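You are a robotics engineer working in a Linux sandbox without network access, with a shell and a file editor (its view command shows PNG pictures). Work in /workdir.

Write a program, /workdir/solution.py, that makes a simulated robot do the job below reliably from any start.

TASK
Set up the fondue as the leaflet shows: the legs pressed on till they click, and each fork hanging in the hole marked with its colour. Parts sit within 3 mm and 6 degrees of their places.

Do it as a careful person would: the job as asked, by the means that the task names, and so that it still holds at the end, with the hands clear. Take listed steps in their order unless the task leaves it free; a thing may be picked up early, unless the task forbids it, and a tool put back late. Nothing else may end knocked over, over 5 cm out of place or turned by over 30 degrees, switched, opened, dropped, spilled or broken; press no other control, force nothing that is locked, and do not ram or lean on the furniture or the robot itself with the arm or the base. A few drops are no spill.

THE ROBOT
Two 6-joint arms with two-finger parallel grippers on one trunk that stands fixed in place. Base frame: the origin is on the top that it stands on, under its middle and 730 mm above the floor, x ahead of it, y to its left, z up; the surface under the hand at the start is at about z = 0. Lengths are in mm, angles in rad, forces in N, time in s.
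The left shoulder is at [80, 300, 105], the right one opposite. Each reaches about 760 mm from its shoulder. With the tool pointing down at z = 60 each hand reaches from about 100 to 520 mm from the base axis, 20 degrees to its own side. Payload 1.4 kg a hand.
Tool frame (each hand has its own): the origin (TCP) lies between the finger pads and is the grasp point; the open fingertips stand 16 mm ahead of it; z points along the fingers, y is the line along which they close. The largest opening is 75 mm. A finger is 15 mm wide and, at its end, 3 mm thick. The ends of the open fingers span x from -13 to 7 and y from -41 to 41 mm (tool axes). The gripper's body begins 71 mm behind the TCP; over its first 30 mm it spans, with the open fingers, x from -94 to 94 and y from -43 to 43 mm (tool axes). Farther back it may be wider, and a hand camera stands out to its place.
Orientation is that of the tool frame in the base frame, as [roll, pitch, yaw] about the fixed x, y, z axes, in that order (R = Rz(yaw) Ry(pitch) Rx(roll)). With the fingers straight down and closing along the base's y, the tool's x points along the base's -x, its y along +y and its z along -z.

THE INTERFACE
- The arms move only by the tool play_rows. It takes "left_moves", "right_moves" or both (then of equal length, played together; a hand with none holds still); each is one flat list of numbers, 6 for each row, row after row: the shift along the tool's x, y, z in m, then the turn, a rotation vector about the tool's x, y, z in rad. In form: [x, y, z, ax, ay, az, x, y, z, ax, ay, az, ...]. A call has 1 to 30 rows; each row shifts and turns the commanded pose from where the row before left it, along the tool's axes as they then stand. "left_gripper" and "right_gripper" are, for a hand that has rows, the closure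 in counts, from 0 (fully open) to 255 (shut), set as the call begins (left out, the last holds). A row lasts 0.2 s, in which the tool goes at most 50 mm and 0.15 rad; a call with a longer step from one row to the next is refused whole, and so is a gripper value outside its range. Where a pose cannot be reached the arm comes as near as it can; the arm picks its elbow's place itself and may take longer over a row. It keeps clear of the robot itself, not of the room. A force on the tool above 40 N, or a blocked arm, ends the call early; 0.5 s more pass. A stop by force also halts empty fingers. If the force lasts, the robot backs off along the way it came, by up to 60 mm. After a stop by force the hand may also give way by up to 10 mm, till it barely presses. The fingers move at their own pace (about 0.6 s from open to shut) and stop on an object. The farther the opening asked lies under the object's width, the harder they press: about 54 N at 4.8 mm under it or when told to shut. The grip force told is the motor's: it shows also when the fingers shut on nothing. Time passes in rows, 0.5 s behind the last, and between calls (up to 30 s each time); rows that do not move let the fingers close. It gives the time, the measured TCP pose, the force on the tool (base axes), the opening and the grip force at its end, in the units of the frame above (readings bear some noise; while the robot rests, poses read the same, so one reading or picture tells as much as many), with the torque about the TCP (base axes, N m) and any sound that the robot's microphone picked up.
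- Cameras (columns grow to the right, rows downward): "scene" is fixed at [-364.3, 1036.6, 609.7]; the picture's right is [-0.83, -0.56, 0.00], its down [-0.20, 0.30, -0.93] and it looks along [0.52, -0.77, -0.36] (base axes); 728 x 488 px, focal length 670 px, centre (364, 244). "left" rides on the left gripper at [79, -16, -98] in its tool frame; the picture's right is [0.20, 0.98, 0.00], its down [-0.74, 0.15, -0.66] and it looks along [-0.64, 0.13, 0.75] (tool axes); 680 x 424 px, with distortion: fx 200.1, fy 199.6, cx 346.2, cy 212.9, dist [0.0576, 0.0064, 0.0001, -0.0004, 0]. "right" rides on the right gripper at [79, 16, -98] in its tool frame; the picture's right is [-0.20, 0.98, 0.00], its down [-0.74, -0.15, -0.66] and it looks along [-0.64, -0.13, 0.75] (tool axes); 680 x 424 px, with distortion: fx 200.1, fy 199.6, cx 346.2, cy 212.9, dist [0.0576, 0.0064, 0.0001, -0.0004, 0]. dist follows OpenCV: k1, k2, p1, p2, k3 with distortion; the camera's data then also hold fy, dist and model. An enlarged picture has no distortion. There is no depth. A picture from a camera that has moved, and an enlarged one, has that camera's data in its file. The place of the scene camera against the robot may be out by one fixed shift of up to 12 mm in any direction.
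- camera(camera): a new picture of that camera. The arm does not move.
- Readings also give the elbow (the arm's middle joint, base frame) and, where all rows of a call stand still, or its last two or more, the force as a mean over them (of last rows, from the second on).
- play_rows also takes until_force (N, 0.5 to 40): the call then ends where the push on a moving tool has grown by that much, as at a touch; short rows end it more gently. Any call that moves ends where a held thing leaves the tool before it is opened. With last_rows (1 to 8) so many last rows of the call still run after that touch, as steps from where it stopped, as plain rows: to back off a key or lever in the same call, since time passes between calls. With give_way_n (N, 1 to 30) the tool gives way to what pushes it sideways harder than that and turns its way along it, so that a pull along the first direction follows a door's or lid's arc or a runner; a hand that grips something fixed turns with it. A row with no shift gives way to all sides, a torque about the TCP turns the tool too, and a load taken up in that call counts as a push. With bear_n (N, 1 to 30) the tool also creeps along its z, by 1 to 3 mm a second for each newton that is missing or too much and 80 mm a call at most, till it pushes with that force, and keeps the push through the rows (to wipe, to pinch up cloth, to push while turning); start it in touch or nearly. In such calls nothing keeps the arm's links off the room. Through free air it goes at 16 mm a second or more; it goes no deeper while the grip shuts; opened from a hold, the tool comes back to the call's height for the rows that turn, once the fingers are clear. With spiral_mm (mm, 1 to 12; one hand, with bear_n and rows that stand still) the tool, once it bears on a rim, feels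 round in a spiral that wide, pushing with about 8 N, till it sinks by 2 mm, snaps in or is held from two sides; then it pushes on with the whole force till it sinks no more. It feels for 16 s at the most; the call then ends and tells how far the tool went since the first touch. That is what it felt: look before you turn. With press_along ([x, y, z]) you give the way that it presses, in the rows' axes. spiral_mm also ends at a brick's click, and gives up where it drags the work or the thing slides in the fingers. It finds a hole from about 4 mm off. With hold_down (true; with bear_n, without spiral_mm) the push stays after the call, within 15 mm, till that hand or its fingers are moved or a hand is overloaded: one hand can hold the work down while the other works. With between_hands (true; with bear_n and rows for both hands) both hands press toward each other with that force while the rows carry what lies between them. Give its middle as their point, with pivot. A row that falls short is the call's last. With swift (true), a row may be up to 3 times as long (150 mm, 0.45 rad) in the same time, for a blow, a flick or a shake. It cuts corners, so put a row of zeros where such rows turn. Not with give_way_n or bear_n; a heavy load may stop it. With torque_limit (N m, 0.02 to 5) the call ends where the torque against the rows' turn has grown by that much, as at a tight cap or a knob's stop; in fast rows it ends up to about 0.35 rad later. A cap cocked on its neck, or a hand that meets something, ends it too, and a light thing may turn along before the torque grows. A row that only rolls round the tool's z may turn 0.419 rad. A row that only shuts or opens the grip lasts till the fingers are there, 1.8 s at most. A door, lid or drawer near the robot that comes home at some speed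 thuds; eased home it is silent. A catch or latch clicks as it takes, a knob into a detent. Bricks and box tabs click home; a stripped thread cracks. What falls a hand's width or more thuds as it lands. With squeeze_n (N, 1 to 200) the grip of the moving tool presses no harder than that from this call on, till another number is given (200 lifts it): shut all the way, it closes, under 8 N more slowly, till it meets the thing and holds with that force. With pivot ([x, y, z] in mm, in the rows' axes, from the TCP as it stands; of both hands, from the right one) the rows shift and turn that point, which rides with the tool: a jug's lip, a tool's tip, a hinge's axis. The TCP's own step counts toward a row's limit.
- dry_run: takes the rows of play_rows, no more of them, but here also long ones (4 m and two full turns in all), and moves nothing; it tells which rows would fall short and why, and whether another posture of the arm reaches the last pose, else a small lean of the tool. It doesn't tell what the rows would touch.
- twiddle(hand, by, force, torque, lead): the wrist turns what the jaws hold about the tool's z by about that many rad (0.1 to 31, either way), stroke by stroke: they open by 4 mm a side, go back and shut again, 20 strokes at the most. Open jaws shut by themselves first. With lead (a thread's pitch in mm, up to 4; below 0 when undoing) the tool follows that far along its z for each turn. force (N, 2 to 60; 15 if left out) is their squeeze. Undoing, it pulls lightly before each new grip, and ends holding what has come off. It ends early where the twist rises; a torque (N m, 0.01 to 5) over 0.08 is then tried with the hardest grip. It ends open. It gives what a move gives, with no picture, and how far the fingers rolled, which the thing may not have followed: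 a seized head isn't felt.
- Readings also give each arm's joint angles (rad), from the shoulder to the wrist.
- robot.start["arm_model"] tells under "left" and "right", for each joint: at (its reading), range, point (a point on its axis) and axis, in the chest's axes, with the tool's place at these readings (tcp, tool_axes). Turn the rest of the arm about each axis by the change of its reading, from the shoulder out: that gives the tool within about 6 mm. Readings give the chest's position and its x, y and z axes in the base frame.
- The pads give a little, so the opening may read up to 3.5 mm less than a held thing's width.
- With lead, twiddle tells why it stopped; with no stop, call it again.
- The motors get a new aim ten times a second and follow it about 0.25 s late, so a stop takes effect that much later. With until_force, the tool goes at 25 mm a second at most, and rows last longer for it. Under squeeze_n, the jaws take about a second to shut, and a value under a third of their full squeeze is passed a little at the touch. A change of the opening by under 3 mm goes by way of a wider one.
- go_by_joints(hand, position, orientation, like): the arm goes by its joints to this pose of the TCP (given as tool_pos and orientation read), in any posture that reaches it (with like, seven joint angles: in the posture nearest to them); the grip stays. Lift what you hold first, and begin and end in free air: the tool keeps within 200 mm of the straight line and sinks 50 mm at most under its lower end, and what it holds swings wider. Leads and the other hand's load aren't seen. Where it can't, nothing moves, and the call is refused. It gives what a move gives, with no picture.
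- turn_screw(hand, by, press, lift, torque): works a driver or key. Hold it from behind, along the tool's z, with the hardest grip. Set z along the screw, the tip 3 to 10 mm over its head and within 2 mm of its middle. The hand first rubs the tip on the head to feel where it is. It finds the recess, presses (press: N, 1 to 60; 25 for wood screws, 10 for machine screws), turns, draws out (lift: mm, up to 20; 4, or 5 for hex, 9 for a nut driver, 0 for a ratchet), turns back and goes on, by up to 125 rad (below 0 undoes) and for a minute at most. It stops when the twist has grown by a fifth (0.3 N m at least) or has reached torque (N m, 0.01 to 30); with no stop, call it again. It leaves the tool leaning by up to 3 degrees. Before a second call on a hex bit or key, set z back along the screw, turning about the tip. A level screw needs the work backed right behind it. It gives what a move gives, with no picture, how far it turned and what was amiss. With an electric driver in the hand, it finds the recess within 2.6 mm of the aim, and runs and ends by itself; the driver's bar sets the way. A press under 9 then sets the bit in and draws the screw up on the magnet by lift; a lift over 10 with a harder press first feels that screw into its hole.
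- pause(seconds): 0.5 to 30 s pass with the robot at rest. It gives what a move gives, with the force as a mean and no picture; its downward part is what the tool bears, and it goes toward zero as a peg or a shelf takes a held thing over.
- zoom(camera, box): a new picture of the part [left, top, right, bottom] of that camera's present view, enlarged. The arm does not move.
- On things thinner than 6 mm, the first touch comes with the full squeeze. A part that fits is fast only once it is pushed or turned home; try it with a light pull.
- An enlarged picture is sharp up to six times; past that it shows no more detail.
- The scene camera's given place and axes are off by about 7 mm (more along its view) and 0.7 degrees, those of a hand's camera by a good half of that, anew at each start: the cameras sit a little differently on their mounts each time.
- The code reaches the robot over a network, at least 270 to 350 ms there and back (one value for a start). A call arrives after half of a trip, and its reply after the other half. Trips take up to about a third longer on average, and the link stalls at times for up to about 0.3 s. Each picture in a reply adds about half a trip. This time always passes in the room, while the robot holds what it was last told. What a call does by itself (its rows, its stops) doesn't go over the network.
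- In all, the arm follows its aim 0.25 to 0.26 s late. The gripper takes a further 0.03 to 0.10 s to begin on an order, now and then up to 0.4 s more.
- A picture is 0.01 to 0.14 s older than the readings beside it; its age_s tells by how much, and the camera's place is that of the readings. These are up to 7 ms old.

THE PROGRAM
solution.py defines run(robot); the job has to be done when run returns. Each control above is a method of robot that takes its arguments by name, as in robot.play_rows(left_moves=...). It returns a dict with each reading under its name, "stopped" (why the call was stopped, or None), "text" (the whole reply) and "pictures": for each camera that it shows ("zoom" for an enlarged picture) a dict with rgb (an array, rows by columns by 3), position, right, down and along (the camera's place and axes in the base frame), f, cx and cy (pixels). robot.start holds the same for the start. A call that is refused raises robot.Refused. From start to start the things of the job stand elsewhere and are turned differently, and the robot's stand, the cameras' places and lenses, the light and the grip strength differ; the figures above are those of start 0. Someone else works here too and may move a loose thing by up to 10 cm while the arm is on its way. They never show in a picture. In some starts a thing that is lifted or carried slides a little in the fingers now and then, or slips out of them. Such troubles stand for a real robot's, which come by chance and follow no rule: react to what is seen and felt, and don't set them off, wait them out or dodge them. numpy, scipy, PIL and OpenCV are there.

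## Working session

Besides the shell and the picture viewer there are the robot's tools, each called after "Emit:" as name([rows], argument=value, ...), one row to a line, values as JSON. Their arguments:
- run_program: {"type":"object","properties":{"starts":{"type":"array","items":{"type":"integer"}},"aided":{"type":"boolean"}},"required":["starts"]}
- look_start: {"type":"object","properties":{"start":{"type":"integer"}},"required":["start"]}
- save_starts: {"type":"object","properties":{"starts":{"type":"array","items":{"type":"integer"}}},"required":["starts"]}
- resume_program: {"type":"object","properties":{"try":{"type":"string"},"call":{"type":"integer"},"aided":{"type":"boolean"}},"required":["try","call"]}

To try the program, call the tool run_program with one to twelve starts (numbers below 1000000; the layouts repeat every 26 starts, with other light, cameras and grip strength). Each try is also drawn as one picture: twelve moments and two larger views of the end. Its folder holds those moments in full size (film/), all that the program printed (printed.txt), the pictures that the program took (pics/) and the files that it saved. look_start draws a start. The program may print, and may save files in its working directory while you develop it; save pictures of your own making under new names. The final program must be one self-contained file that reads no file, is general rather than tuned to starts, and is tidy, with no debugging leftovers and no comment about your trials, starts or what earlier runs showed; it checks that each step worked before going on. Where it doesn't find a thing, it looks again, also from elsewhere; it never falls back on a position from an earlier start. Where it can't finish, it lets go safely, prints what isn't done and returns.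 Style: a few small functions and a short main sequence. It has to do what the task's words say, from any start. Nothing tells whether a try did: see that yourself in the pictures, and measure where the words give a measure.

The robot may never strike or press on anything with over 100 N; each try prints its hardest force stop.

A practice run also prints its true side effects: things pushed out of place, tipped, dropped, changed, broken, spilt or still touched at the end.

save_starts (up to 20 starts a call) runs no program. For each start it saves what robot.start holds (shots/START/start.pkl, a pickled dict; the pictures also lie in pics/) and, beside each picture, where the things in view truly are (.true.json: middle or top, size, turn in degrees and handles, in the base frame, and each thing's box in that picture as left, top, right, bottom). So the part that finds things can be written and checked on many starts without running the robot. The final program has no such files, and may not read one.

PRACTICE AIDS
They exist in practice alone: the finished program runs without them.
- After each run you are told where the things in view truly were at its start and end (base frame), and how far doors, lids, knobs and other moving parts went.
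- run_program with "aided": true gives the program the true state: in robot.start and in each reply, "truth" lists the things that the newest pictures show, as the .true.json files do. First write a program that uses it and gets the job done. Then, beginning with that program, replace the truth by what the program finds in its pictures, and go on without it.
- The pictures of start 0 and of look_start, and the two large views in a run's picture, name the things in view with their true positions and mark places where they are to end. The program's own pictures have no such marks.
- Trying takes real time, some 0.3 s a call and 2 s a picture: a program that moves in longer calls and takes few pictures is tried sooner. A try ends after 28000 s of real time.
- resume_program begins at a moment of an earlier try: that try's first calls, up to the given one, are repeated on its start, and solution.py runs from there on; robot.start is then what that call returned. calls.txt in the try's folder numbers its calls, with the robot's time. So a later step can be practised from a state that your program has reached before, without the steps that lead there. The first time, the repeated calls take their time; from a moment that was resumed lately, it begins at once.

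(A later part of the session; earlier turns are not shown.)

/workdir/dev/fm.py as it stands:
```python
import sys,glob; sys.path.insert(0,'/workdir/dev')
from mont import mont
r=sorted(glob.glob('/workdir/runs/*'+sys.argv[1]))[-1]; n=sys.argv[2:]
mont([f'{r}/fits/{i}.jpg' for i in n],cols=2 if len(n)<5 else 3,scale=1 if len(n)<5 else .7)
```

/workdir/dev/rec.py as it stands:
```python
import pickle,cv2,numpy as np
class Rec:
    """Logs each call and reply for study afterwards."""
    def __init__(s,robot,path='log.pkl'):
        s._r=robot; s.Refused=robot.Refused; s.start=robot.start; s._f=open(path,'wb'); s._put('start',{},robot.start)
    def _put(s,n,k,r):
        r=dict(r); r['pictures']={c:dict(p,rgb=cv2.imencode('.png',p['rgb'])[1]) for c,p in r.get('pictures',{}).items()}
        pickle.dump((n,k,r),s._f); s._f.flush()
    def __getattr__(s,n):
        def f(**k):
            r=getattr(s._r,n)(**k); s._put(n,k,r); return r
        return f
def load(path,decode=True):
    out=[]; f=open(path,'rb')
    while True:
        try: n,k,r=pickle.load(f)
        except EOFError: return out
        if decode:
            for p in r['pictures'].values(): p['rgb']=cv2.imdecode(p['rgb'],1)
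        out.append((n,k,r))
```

```bash
cd /workdir; cat dev/t31.py | head -40; sed -n '440,460p' runs/033_start170/calls.txt | cut -c1-200; cat dev/ed.py; cat dev/build.py; cat dev/debug.py
```

```text
import sys,glob,numpy as np
from rec import load
L=load('../runs/'+sys.argv[1]+'/log.pkl',False); a,b=int(sys.argv[2]),int(sys.argv[3]); nm=sys.argv[4]
for i in range(a,min(b,len(L))):
    n,k,rep=L[i]
    s=sys.argv[5]
    print(i,n,{x:(len(v)//6 if 'moves' in x else v) for x,v in k.items() if x not in('like','position','orientation')},rep.get('t'),rep.get(s+'_tool_pos'),rep.get(s+'_opening'),rep.get(s+'_ft_force'),[(t['name'][:9],t['centre'],t.get('tilt')) for t in rep.get('truth') or [] if nm in t['name']])
440 787.3 s play_rows
441 789.8 s play_rows
442 790.1 s zoom
443 792.1 s play_rows
444 792.4 s zoom
445 795.0 s play_rows
446 797.8 s play_rows
447 798.1 s zoom
448 800.2 s play_rows
449 802.9 s play_rows
450 805.5 s play_rows
451 805.9 s zoom
452 807.9 s play_rows
453 809.4 s play_rows
454 810.8 s play_rows
455 812.3 s play_rows
456 813.7 s play_rows
457 815.1 s play_rows
458 816.6 s play_rows
459 818.1 s play_rows
460 819.5 s play_rows
def sub(f,*pairs):
    p='/workdir/dev/src/'+[x for x in __import__('os').listdir('/workdir/dev/src') if x.startswith(str(f))][0]; s=open(p).read()
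    for a,b in zip(pairs[::2],pairs[1::2]):
        if isinstance(a,tuple):
            i=s.index(a[0]); j=s.index(a[1],i) if a[1] else len(s); s=s[:i]+b+s[j:]
        else:
            assert s.count(a)==1,(s.count(a),a); s=s.replace(a,b)
    open(p,'w').write(s)
import glob,sys,re
src=''.join(open(f).read() for f in sorted(glob.glob('/workdir/dev/src/[1-6]_*.py')))
if 'final' in sys.argv:
    out=''.join(l for l in src.splitlines(True) if not l.rstrip().endswith('#DEV'))
    open('/workdir/solution.py','w').write(re.sub(r'\n+(# -----)',r'\n\n\n\1',re.sub(r'\n{4,}','\n\n\n',out)))
else:
    n=[a for a in sys.argv[1:] if a.isdigit()]
    open('/workdir/solution.py','w').write(src+open('/workdir/dev/debug.py').read()+''.join(f'\n_INJECT={a}\n' if a[0]=='{' else f'\n_FROM={a!r}\n' for a in sys.argv if ':' in a)+(f'\ndef plan(*kit): return _plan(*kit)[_T[0].done:{n[0]}]\n' if n else ''))


import sys, os, time, traceback
sys.path.insert(0,'/workdir/dev')
np.set_printoptions(precision=1,suppress=True,linewidth=220,legacy='1.25') if int(np.__version__[0])>1 else np.set_printoptions(precision=1,suppress=True,linewidth=220)
DEG=np.array([1,1,1,57.3,57.3,57.3]); _N=[0]; _F=[None]; _run=run; _C=[0]
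def DEBUG(*a): print(*a,file=_F[0],flush=True)
def overlay(picture,view,step,edge,offset,ok):
    im=picture.rgb.clip(0,255).astype(np.uint8)[...,::-1].copy()
    cv2.drawContours(im,cv2.findContours((picture.free<.5).astype(np.uint8),cv2.RETR_LIST,cv2.CHAIN_APPROX_SIMPLE)[0],-1,(160,90,0),1)
    for u,o in zip(picture.project(apply(view@as_pose(step[:6]),edge.points)),ok): cv2.circle(im,tuple(int(v) for v in np.round(u*8)),10,(0,255,0) if o else (255,0,255),-1,cv2.LINE_AA,3)
    return im
def REPORT(picture,view,step,edge,offset,ok,support,surprise,good,scale):
    if picture.name=='fingers' or picture in _T[0].views: return
    _N[0]+=1; im=overlay(picture,view,step,edge,offset,ok); cv2.putText(im,'%d %s %.2f'%(_N[0],picture.name,support),(5,18),0,.6,(0,255,255),2); cv2.imwrite('fits/%d.jpg'%_N[0],im,[1,92])
    DEBUG('   fit',_N[0],'c%d'%_C[0],picture.name,'OK' if good else 'BAD','n%d s%.2f u%.0f'%(len(ok),support,surprise),step*np.r_[DEG,1],'%.1fpx/mm'%scale)
_T=[None]; _init=Table.__init__
def _keep(self,robot): _T[0]=self; _init(self,robot)
Table.__init__=_keep
_find,_plan,_install=find_kit,plan,install; _R=[None]; _K={}
def find_kit(table):
    import state,glob
    if _R[0].start['t']>1:
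        f=glob.glob('/workdir/runs/%s/state_%s_*.pkl'%tuple(_FROM.split(':')))[0]; old=state.restore(globals(),f,_R[0]); DEBUG('resumed',f)
        table.__dict__.update(old.__dict__); table.board=table.things[0]
    else: table.kit=_find(table); table.done=0
    return table.kit
def plan(*kit): return _plan(*kit)[_T[0].done:]
def _stamp(r): return '%.0f'%r['t']
def install(table,job):
    import state
    _R[0].pause(seconds=.5); state.save(globals(),table,'state_%d_%s.pkl'%(_C[0],_stamp(_K['last']))); DEBUG('#### job',table.done,'call',_C[0],'t',_K['last']['t'])
    r=_install(table,job); table.done+=1; return r
def run(robot):
    from rec import Rec
    class Count(Rec):
        def _put(s,n,k,r):
            _C[0]+=n!='start'; Rec._put(s,n,k,r)
            if 't' in r: _K['last']=r
            for key in r:
                if not key.startswith(('left_','right_','chest','stops so')) and key not in('t','text','pictures','truth') and 'joints allow' not in key and r[key] and n=='play_rows': DEBUG('   !! c%d'%_C[0],key,r[key])
    if robot.start['t']>1:
        import pickle; robot.start['pictures']={c:dict(p,rgb=cv2.imdecode(p['rgb'],1)) for c,p in pickle.load(open('/workdir/runs/%s/log.pkl'%_FROM.split(':')[0],'rb'))[2]['pictures'].items()}
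    os.makedirs('fits',exist_ok=True); _F[0]=open('debug.txt','w'); t0=time.time(); _R[0]=Count(robot)
    try: _run(_R[0])
    except Exception: DEBUG(traceback.format_exc()); print(traceback.format_exc()[-200:])
    print('real %.0fs cpu %.0fs'%(time.time()-t0,time.process_time()))
_offset=offset
def offset(job,seat):
    m=_offset(job,seat); a=job.thing.carrier
    if isinstance(a,Arm):
        s=(job.thing.pose()-a.pose()@a.mount())[:2,3]; s/=norm(s); m[:2]=m[:2]@s,m[1]*s[0]-m[0]*s[1]
    return m
_observe,_picture=Table.observe,Arm.picture
def _obs(t,p,thing):
    import pickle
    f=lambda x: inv(p.pose(x))@thing.pose(x); v0,_,cov=t.belief.predict(f); ok=_observe(t,p,thing)
    if p not in t.views and ok and _R[0]:
        with open('fits.log','ab') as o: pickle.dump(dict(n=_N[0],name=thing.name,call=p.call,white=p.arm.white,free=cv2.imencode('.png',p.free.astype(np.uint8))[1],focal=p.focal,centre=p.centre,before=v0,cov=cov,view=f(t.belief.x),camera=p.pose(),ok=ok,held=p.arm.held is thing,screens=[tuple(b) for b in t.blocks([thing])]),o)
    return ok
def _pic(arm,*a):
    p=_picture(arm,*a); p.call=_C[0]; return p
Table.observe,Arm.picture=_obs,_pic
_INJECT=[]; _check_hold=check_hold; _H={}
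def check_hold(table,arm):
    import random
    k=table.done; _H[k]=_H.get(k,0)+1
    rnd=random.Random(str(_R[0].start['left_tool_pos'])+str(k))
    if k in _INJECT and rnd.random()<_INJECT[k] and _H[k]==rnd.choice([1,1,2,3]):
        DEBUG('INJECT drop',arm.held.name,_H[k],arm.held.pose()[:3,3]); print('injected drop',arm.held.name,_H[k]); arm.grip(arm.opening+9); arm.grip(0); raise Trouble('injected')
    return _check_hold(table,arm)
```

```bash
cd /workdir/dev; python3 fm.py 033_start170 522 523 526 527; python3 t31.py 033_start170 418 428 pot right | cut -c1-220; cat src/3_vision.py
```

```text
418 zoom {'camera': 'right', 'box': [0, 0, 680, 424]} None None None None [('pot ring', [283.0, -491.0, 90.0], 0), ('fondue po', [357.0, -811.0, 35.0], 0)]
419 play_rows {'right_moves': 6} 745.3 [334.0, -830.2, 93.6] 35.6 [-0.1, 0.8, 1.7] [('pot ring', [283.0, -491.0, 90.0], 0), ('fondue po', [357.0, -811.0, 35.0], 0)]
420 play_rows {'right_moves': 9} 748.0 [334.1, -831.1, 89.3] 35.6 [0.3, 0.6, -0.6] [('pot ring', [283.0, -491.0, 90.0], 0), ('fondue po', [357.0, -811.0, 35.0], 0)]
421 zoom {'camera': 'right', 'box': [0, 0, 659, 410]} None None None None [('pot ring', [283.0, -491.0, 90.0], 0), ('fondue po', [357.0, -811.0, 35.0], 0)]
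422 play_rows {'right_moves': 5} 750.5 [333.1, -831.6, 74.9] 35.6 [2.3, -2.6, 1.3] [('pot ring', [283.0, -491.0, 90.0], 0), ('fondue po', [357.0, -811.0, 35.0], 0)]
423 play_rows {'right_moves': 9} 753.1 [332.8, -832.3, 70.9] 35.6 [0.5, -1.5, 0.2] [('pot ring', [283.0, -491.0, 90.0], 0), ('fondue po', [357.0, -811.0, 35.0], 0)]
424 play_rows {'right_moves': 9} 755.8 [334.3, -832.3, 70.4] 35.6 [-4.0, 6.2, -1.3] [('pot ring', [283.0, -491.0, 90.0], 0), ('fondue po', [357.0, -811.0, 35.0], 0)]
425 zoom {'camera': 'right', 'box': [0, 0, 666, 415]} None None None None [('pot ring', [283.0, -491.0, 90.0], 0), ('fondue po', [357.0, -811.0, 35.0], 0)]
426 play_rows {'right_moves': 16} 760.5 [334.9, -831.9, 111.7] 35.6 [-3.0, 3.5, -2.7] [('pot ring', [283.0, -491.0, 90.0], 0), ('fondue po', [357.0, -811.0, 35.0], 0)]
427 dry_run {'right_moves': 20} None None None None [('pot ring', [283.0, -491.0, 90.0], 0), ('fondue po', [357.0, -811.0, 35.0], 0)]
# ---------------------------------------------------------------- seeing

HUES = {'brown': (19, 8, .3), 'gold': (37, 11, .62), 'tan': (22, 22, .25), 'yellow': (51, 10, .3),
        'green': (133, 25, .25), 'blue': (224, 20, .3), 'red': (-4, 12, .3)}    # hue, its spread, least saturation
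TONES = {'warm': (1, -.5, -.5), 'cool': (-1, .5, .5), 'gilt': (0, 1, -1), 'dim': (-.1, -.1, -.1),    # weights of R, G, B
         'yellow': (.3, .7, -1), 'green': (-.7, 1, -.3), 'blue': (-.7, -.3, 1), 'red': (.7, -1, .3)}
CELL = 4
TABLE = np.stack(np.meshgrid(np.arange(-80, 600, CELL), np.arange(-960, 720, CELL), 0, indexing='ij'), -1)[:, :, 0]


def ramp(value, width):
    return np.clip(.5 + value / width, 0, 1)


class Picture:
    """A picture of a hand camera, with the state of the arm at which it was taken."""

    def __init__(self, arm, shot):
        self.arm, self.q, self.opening = arm, arm.q, arm.opening
        self.rgb = shot['rgb'].astype(np.float32) / arm.white
        self.focal, self.centre = shot['f'], np.float32([shot['cx'], shot['cy']]) - .5
        self.size = np.array(self.rgb.shape[1::-1])
        self.free = np.pad(np.ones(self.size[::-1] - 6, np.float32), 3)
        palm = np.array([[x, y, z] for x in (-95, 7) for y in (-62, 62) for z in (-55, -110)])
        hand = [np.vstack(finger_edges(self.opening, side)) for side in (-1, 1)] + [palm]
        for points in hand:
            hull = cv2.convexHull(self.project(apply(inv(arm.mount()), points)).astype(np.int32))
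            cv2.fillConvexPoly(self.free, hull, 0)
            cv2.polylines(self.free, [hull], True, 0, int(4 + self.focal / 80))

    def pose(self, x=None):
        return self.arm.pose(x, self.q) @ self.arm.mount(x)

    def project(self, points):
        return points[..., :2] / np.maximum(points[..., 2:], 1) * self.focal + self.centre

    def read(self, image, pixels):
        return cv2.remap(image, np.float32(pixels), None, cv2.INTER_LINEAR, borderMode=cv2.BORDER_REPLICATE)

    def colour(self, name):
        """How well each pixel has that colour, from 0 to 1."""
        hue, saturation, value = cv2.split(cv2.cvtColor(cv2.GaussianBlur(self.rgb, (0, 0), .7), cv2.COLOR_RGB2HSV))
        if name in HUES:
            middle, spread, least = HUES[name]
            match = ramp(spread - abs((hue - middle + 180) % 360 - 180), 4) * ramp(saturation - least, .2)
            return match * ramp(value - 35, 20) * self.free
        ground = cv2.medianBlur(np.clip(value, 1, 255).astype(np.uint8), 91)
        match = ramp(.5 - value / ground, .3) if name == 'black' else ramp(value / ground - 1.3, .3)
        return match * ramp(.4 * value + 10 - saturation * value * 1.5, 20) * self.free

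    def matches(self, spots, stances):
        """For each stance, how well the colours fit a thing at each place of the table; about 1 at best."""
        view, planes, rim = inv(self.pose()), {}, 60
        colours = {name: self.colour(name) for name in {spot[0] for spot in spots}}
        rows, columns = TABLE.shape[:2]
        wide = np.moveaxis(np.mgrid[-rim:rows + rim, -rim:columns + rim], 0, -1) * CELL + TABLE[0, 0, :2]
        wide = (wide @ view[:3, :2].T + view[:3, 3]).astype(np.float32)
        for stance in stances:
            match = np.zeros((rows, columns), np.float32)
            for name, weight, points in spots:
                for x, y, z in np.round(apply(stance, points) / CELL).astype(int) + [rim, rim, 0]:
                    if (name, z) not in planes:
                        pixels = self.project(wide + np.float32(view[:3, 2] * z * CELL))
                        planes[name, z] = self.read(colours[name], pixels)
                    match += weight / len(points) * planes[name, z][x:x + rows, y:y + columns]
            yield match


def scan(pictures, spots, stances, allowed):
    """Yields the poses on the table at which the pictures show these colours, the best first."""
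    votes = np.zeros((len(stances), *TABLE.shape[:2]), np.float32)
    for picture in pictures:
        for vote, match in zip(votes, picture.matches(spots, stances)):
            vote += np.clip(match - .15, 0, None) ** 2
    votes *= allowed
    best = votes.max(0)
    while best.max() > .2:
        row, column = np.unravel_index(best.argmax(), best.shape)
        DEBUG('candidate', TABLE[row, column], round(float(best.max()), 2))  #DEV
        yield shift(*TABLE[row, column]) @ stances[votes[:, row, column].argmax()]
        best[norm(TABLE - TABLE[row, column], axis=-1) < 25] = 0


Edge = namedtuple('Edge', 'points normals tones line')


def trace(picture, view, corners, tone, count):
    """Evenly spaced points on a line of corners, with its normals in the picture and its tone."""
    pixels = picture.project(apply(view, corners))
    sides = np.diff(pixels, axis=0)
    length = np.r_[0, np.cumsum(norm(sides, axis=1))]
    count = int(np.clip(length[-1] / 3, 6, count))
    at = (np.arange(count) + .5) / count * length[-1]
    sides = sides[np.clip(np.searchsorted(length, at) - 1, 0, None)]
    return Edge(np.stack([np.interp(at, length, c) for c in corners.T], -1),
                sides[:, ::-1] * [1, -1] / (norm(sides, axis=1, keepdims=True) + 1e-9),
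                np.tile(TONES.get(tone, (0, 0, 0)), (count, 1)), np.zeros(count, int))


def join(lines):
    return Edge(*map(np.concatenate, zip(*(edge._replace(line=edge.line + i) for i, edge in enumerate(lines)))))


def outline(picture, view, kind, screens):
    """The points of a thing's outlines that neither the hand, nor one of the blocks, nor the thing itself hides."""
    lines = []
    for tone, points in kind.outlines:
        pixels = picture.project(apply(view, points)).astype(np.float32)
        hull = cv2.convexHull(pixels, returnPoints=False).ravel()
        lines.append(trace(picture, view, points[np.r_[hull, hull[0]]], tone, 40 + np.ptp(points, axis=0).max()))
    edge = join(lines)
    edge.points[:, :2] *= np.interp(edge.points[:, 2:], *kind.waist)
    seen = apply(view, edge.points)
    keep = (picture.read(picture.free, picture.project(seen[None]))[0] > .5) & (seen[:, 2] > 20)
    if keep.any():
        screens = screens + [core(b._replace(pose=picture.pose() @ view @ b.pose)) for b in kind.blocks]
        along = np.geomspace(1, 300, 60)[:, None]
        rays = seen[keep] * np.clip(1 - along / norm(seen[keep], axis=1), 0, 1)[..., None]
        keep[keep] = (gaps(apply(picture.pose(), rays), screens).min(-1) > .3 + .015 * along).all(0)
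    return Edge(*(field[keep] for field in edge))


def contrast(inner, outer, tones):
    """How much more of its tone an edge has inside than outside; any other difference counts a little."""
    change = (inner - outer) / (inner + outer + 30) * 2
    return (change * tones).sum(-1) + abs(change).sum(-1) * np.where(tones.any(-1), .025 * np.ptp(tones, axis=-1), .1)


def roam(picture, view, edge, cov):
    """Searches the likely steps from a predicted view for the one that lays the outline on edges."""
    root, steps = np.linalg.cholesky(cov), np.zeros((1, 6))
    few = Edge(*(field[::len(field) // 100 + 1] for field in edge))
    trials = picture.project(apply(view @ as_pose(RANDOM.normal(size=(50, 6)) @ root.T), few.points))
    blur, spread = np.median(trials.std(0)), 1.3
    while blur * spread > 1.5:
        width = np.clip(blur * spread / 4, 1.5, 5 * picture.focal / norm(view[:3, 3]))
        soft = cv2.GaussianBlur(picture.rgb, (0, 0), width / 2)
        steps = np.vstack([steps, np.resize(steps, (1000, 6)) + RANDOM.normal(0, spread, (1000, 6))])
        pixels = picture.project(apply(view @ as_pose(steps @ root.T), few.points))
        inner, outer = (picture.read(soft, pixels + way * width * few.normals) for way in (-1, 1))
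        score = (np.tanh(contrast(inner, outer, few.tones) / .2) * picture.read(picture.free, pixels)).mean(1)
        steps = steps[np.argsort(.003 * (steps ** 2).sum(1) - score)[:15]]
        spread *= .5
    return root @ steps[0]


def nearest_edges(picture, pixels, edge, reach):
    """How far along its normal each point is from an edge of its tone, and whether there is one."""
    along = np.arange(-reach - 4, reach + 4.1, .5)
    lines = pixels[:, None] + edge.normals[:, None] * along[:, None]
    aside = edge.normals[:, None, ::-1] * [1, -1]
    strip = np.mean([picture.read(picture.rgb, lines + k * aside) for k in (-1, 0, 1)], 0)
    strip = gaussian_filter1d(strip, 1.2, axis=1)
    inner, outer, along = strip[:, :-6], strip[:, 6:], along[3:-3]
    strength = contrast(inner, outer, edge.tones[:, None])
    best = (strength * np.exp(-.5 * (along / reach) ** 2)).argmax(1)
    weight = (norm(inner - outer, axis=2) * np.maximum(strength, 0)) ** 2 * (abs(along - along[best, None]) < 2.1)
    offset = (weight * along).sum(1) / (weight.sum(1) + 1e-9)
    return offset, (strength[np.arange(len(best)), best] > .04) & (abs(offset) < reach + 1)


def fit(belief, picture, function, edges_at):
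    """Fits an outline to the picture and gives the evidence for it: above 0 if it fits, 0 if it is hidden.

    A fit that holds is told to the belief.
    """
    view, slope, cov = belief.predict(function)
    cov = cov + np.diag(np.square([.1, .1, .1, .001, .001, .001]))
    edge = edges_at(view)
    if len(edge.points) < 12:
        return 0
    scale = picture.focal / np.median(apply(view, edge.points)[:, 2])
    noise = np.hypot(.4, .15 * scale)
    step = np.r_[roam(picture, view, edge, cov), 0]          # the last number: how much too wide the outline looks
    prior = inv(block_diag(cov, (.7 * noise) ** 2))
    for reach in (6, 4, 3, 3):
        edge = edges_at(view @ as_pose(step[:6]))
        if len(edge.points) < 12:
            return 0
        pixels = picture.project(apply(view @ as_pose(step[:6] + 1e-5 * np.eye(7, 6, -1)), edge.points))
        pull = np.c_[((pixels[1:] - pixels[0]) * edge.normals).sum(-1).T / 1e-5, np.ones(len(edge.points))]
        offset, found = nearest_edges(picture, pixels[0], edge, reach * noise)
        wanted = offset + pull[:, :6] @ step[:6]
        for _ in range(4):
            miss = (wanted - pull @ step) / noise
            weight = found / (1 + (2 * miss / reach) ** 2) ** 2
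            share = np.bincount(edge.line, weight)[edge.line] / np.bincount(edge.line)[edge.line]
            weight *= (share > .25 * (reach < 4)) / noise ** 2 / max(2, len(found) / 40)
            after = inv(prior + pull.T * weight @ pull)
            step = after @ (pull.T * weight @ wanted)
    votes = np.where(edge.tones.any(-1), 1, .5)
    support, surprise = np.average(found & (abs(miss) < 2.5), weights=votes), step @ prior @ step
    evidence = votes.sum() * (support * (surprise < 30) - min(.5, .3 + 15 / len(found)))
    REPORT(picture, view, step, edge, offset, found & (abs(miss) < 2.5), support, surprise, evidence > 0, scale)  #DEV
    if evidence > 0:
        belief.update(slope, cov, step[:6], after[:6, :6])
    return evidence


def REPORT(*a): pass  #DEV
def DEBUG(*a): pass  #DEV
```

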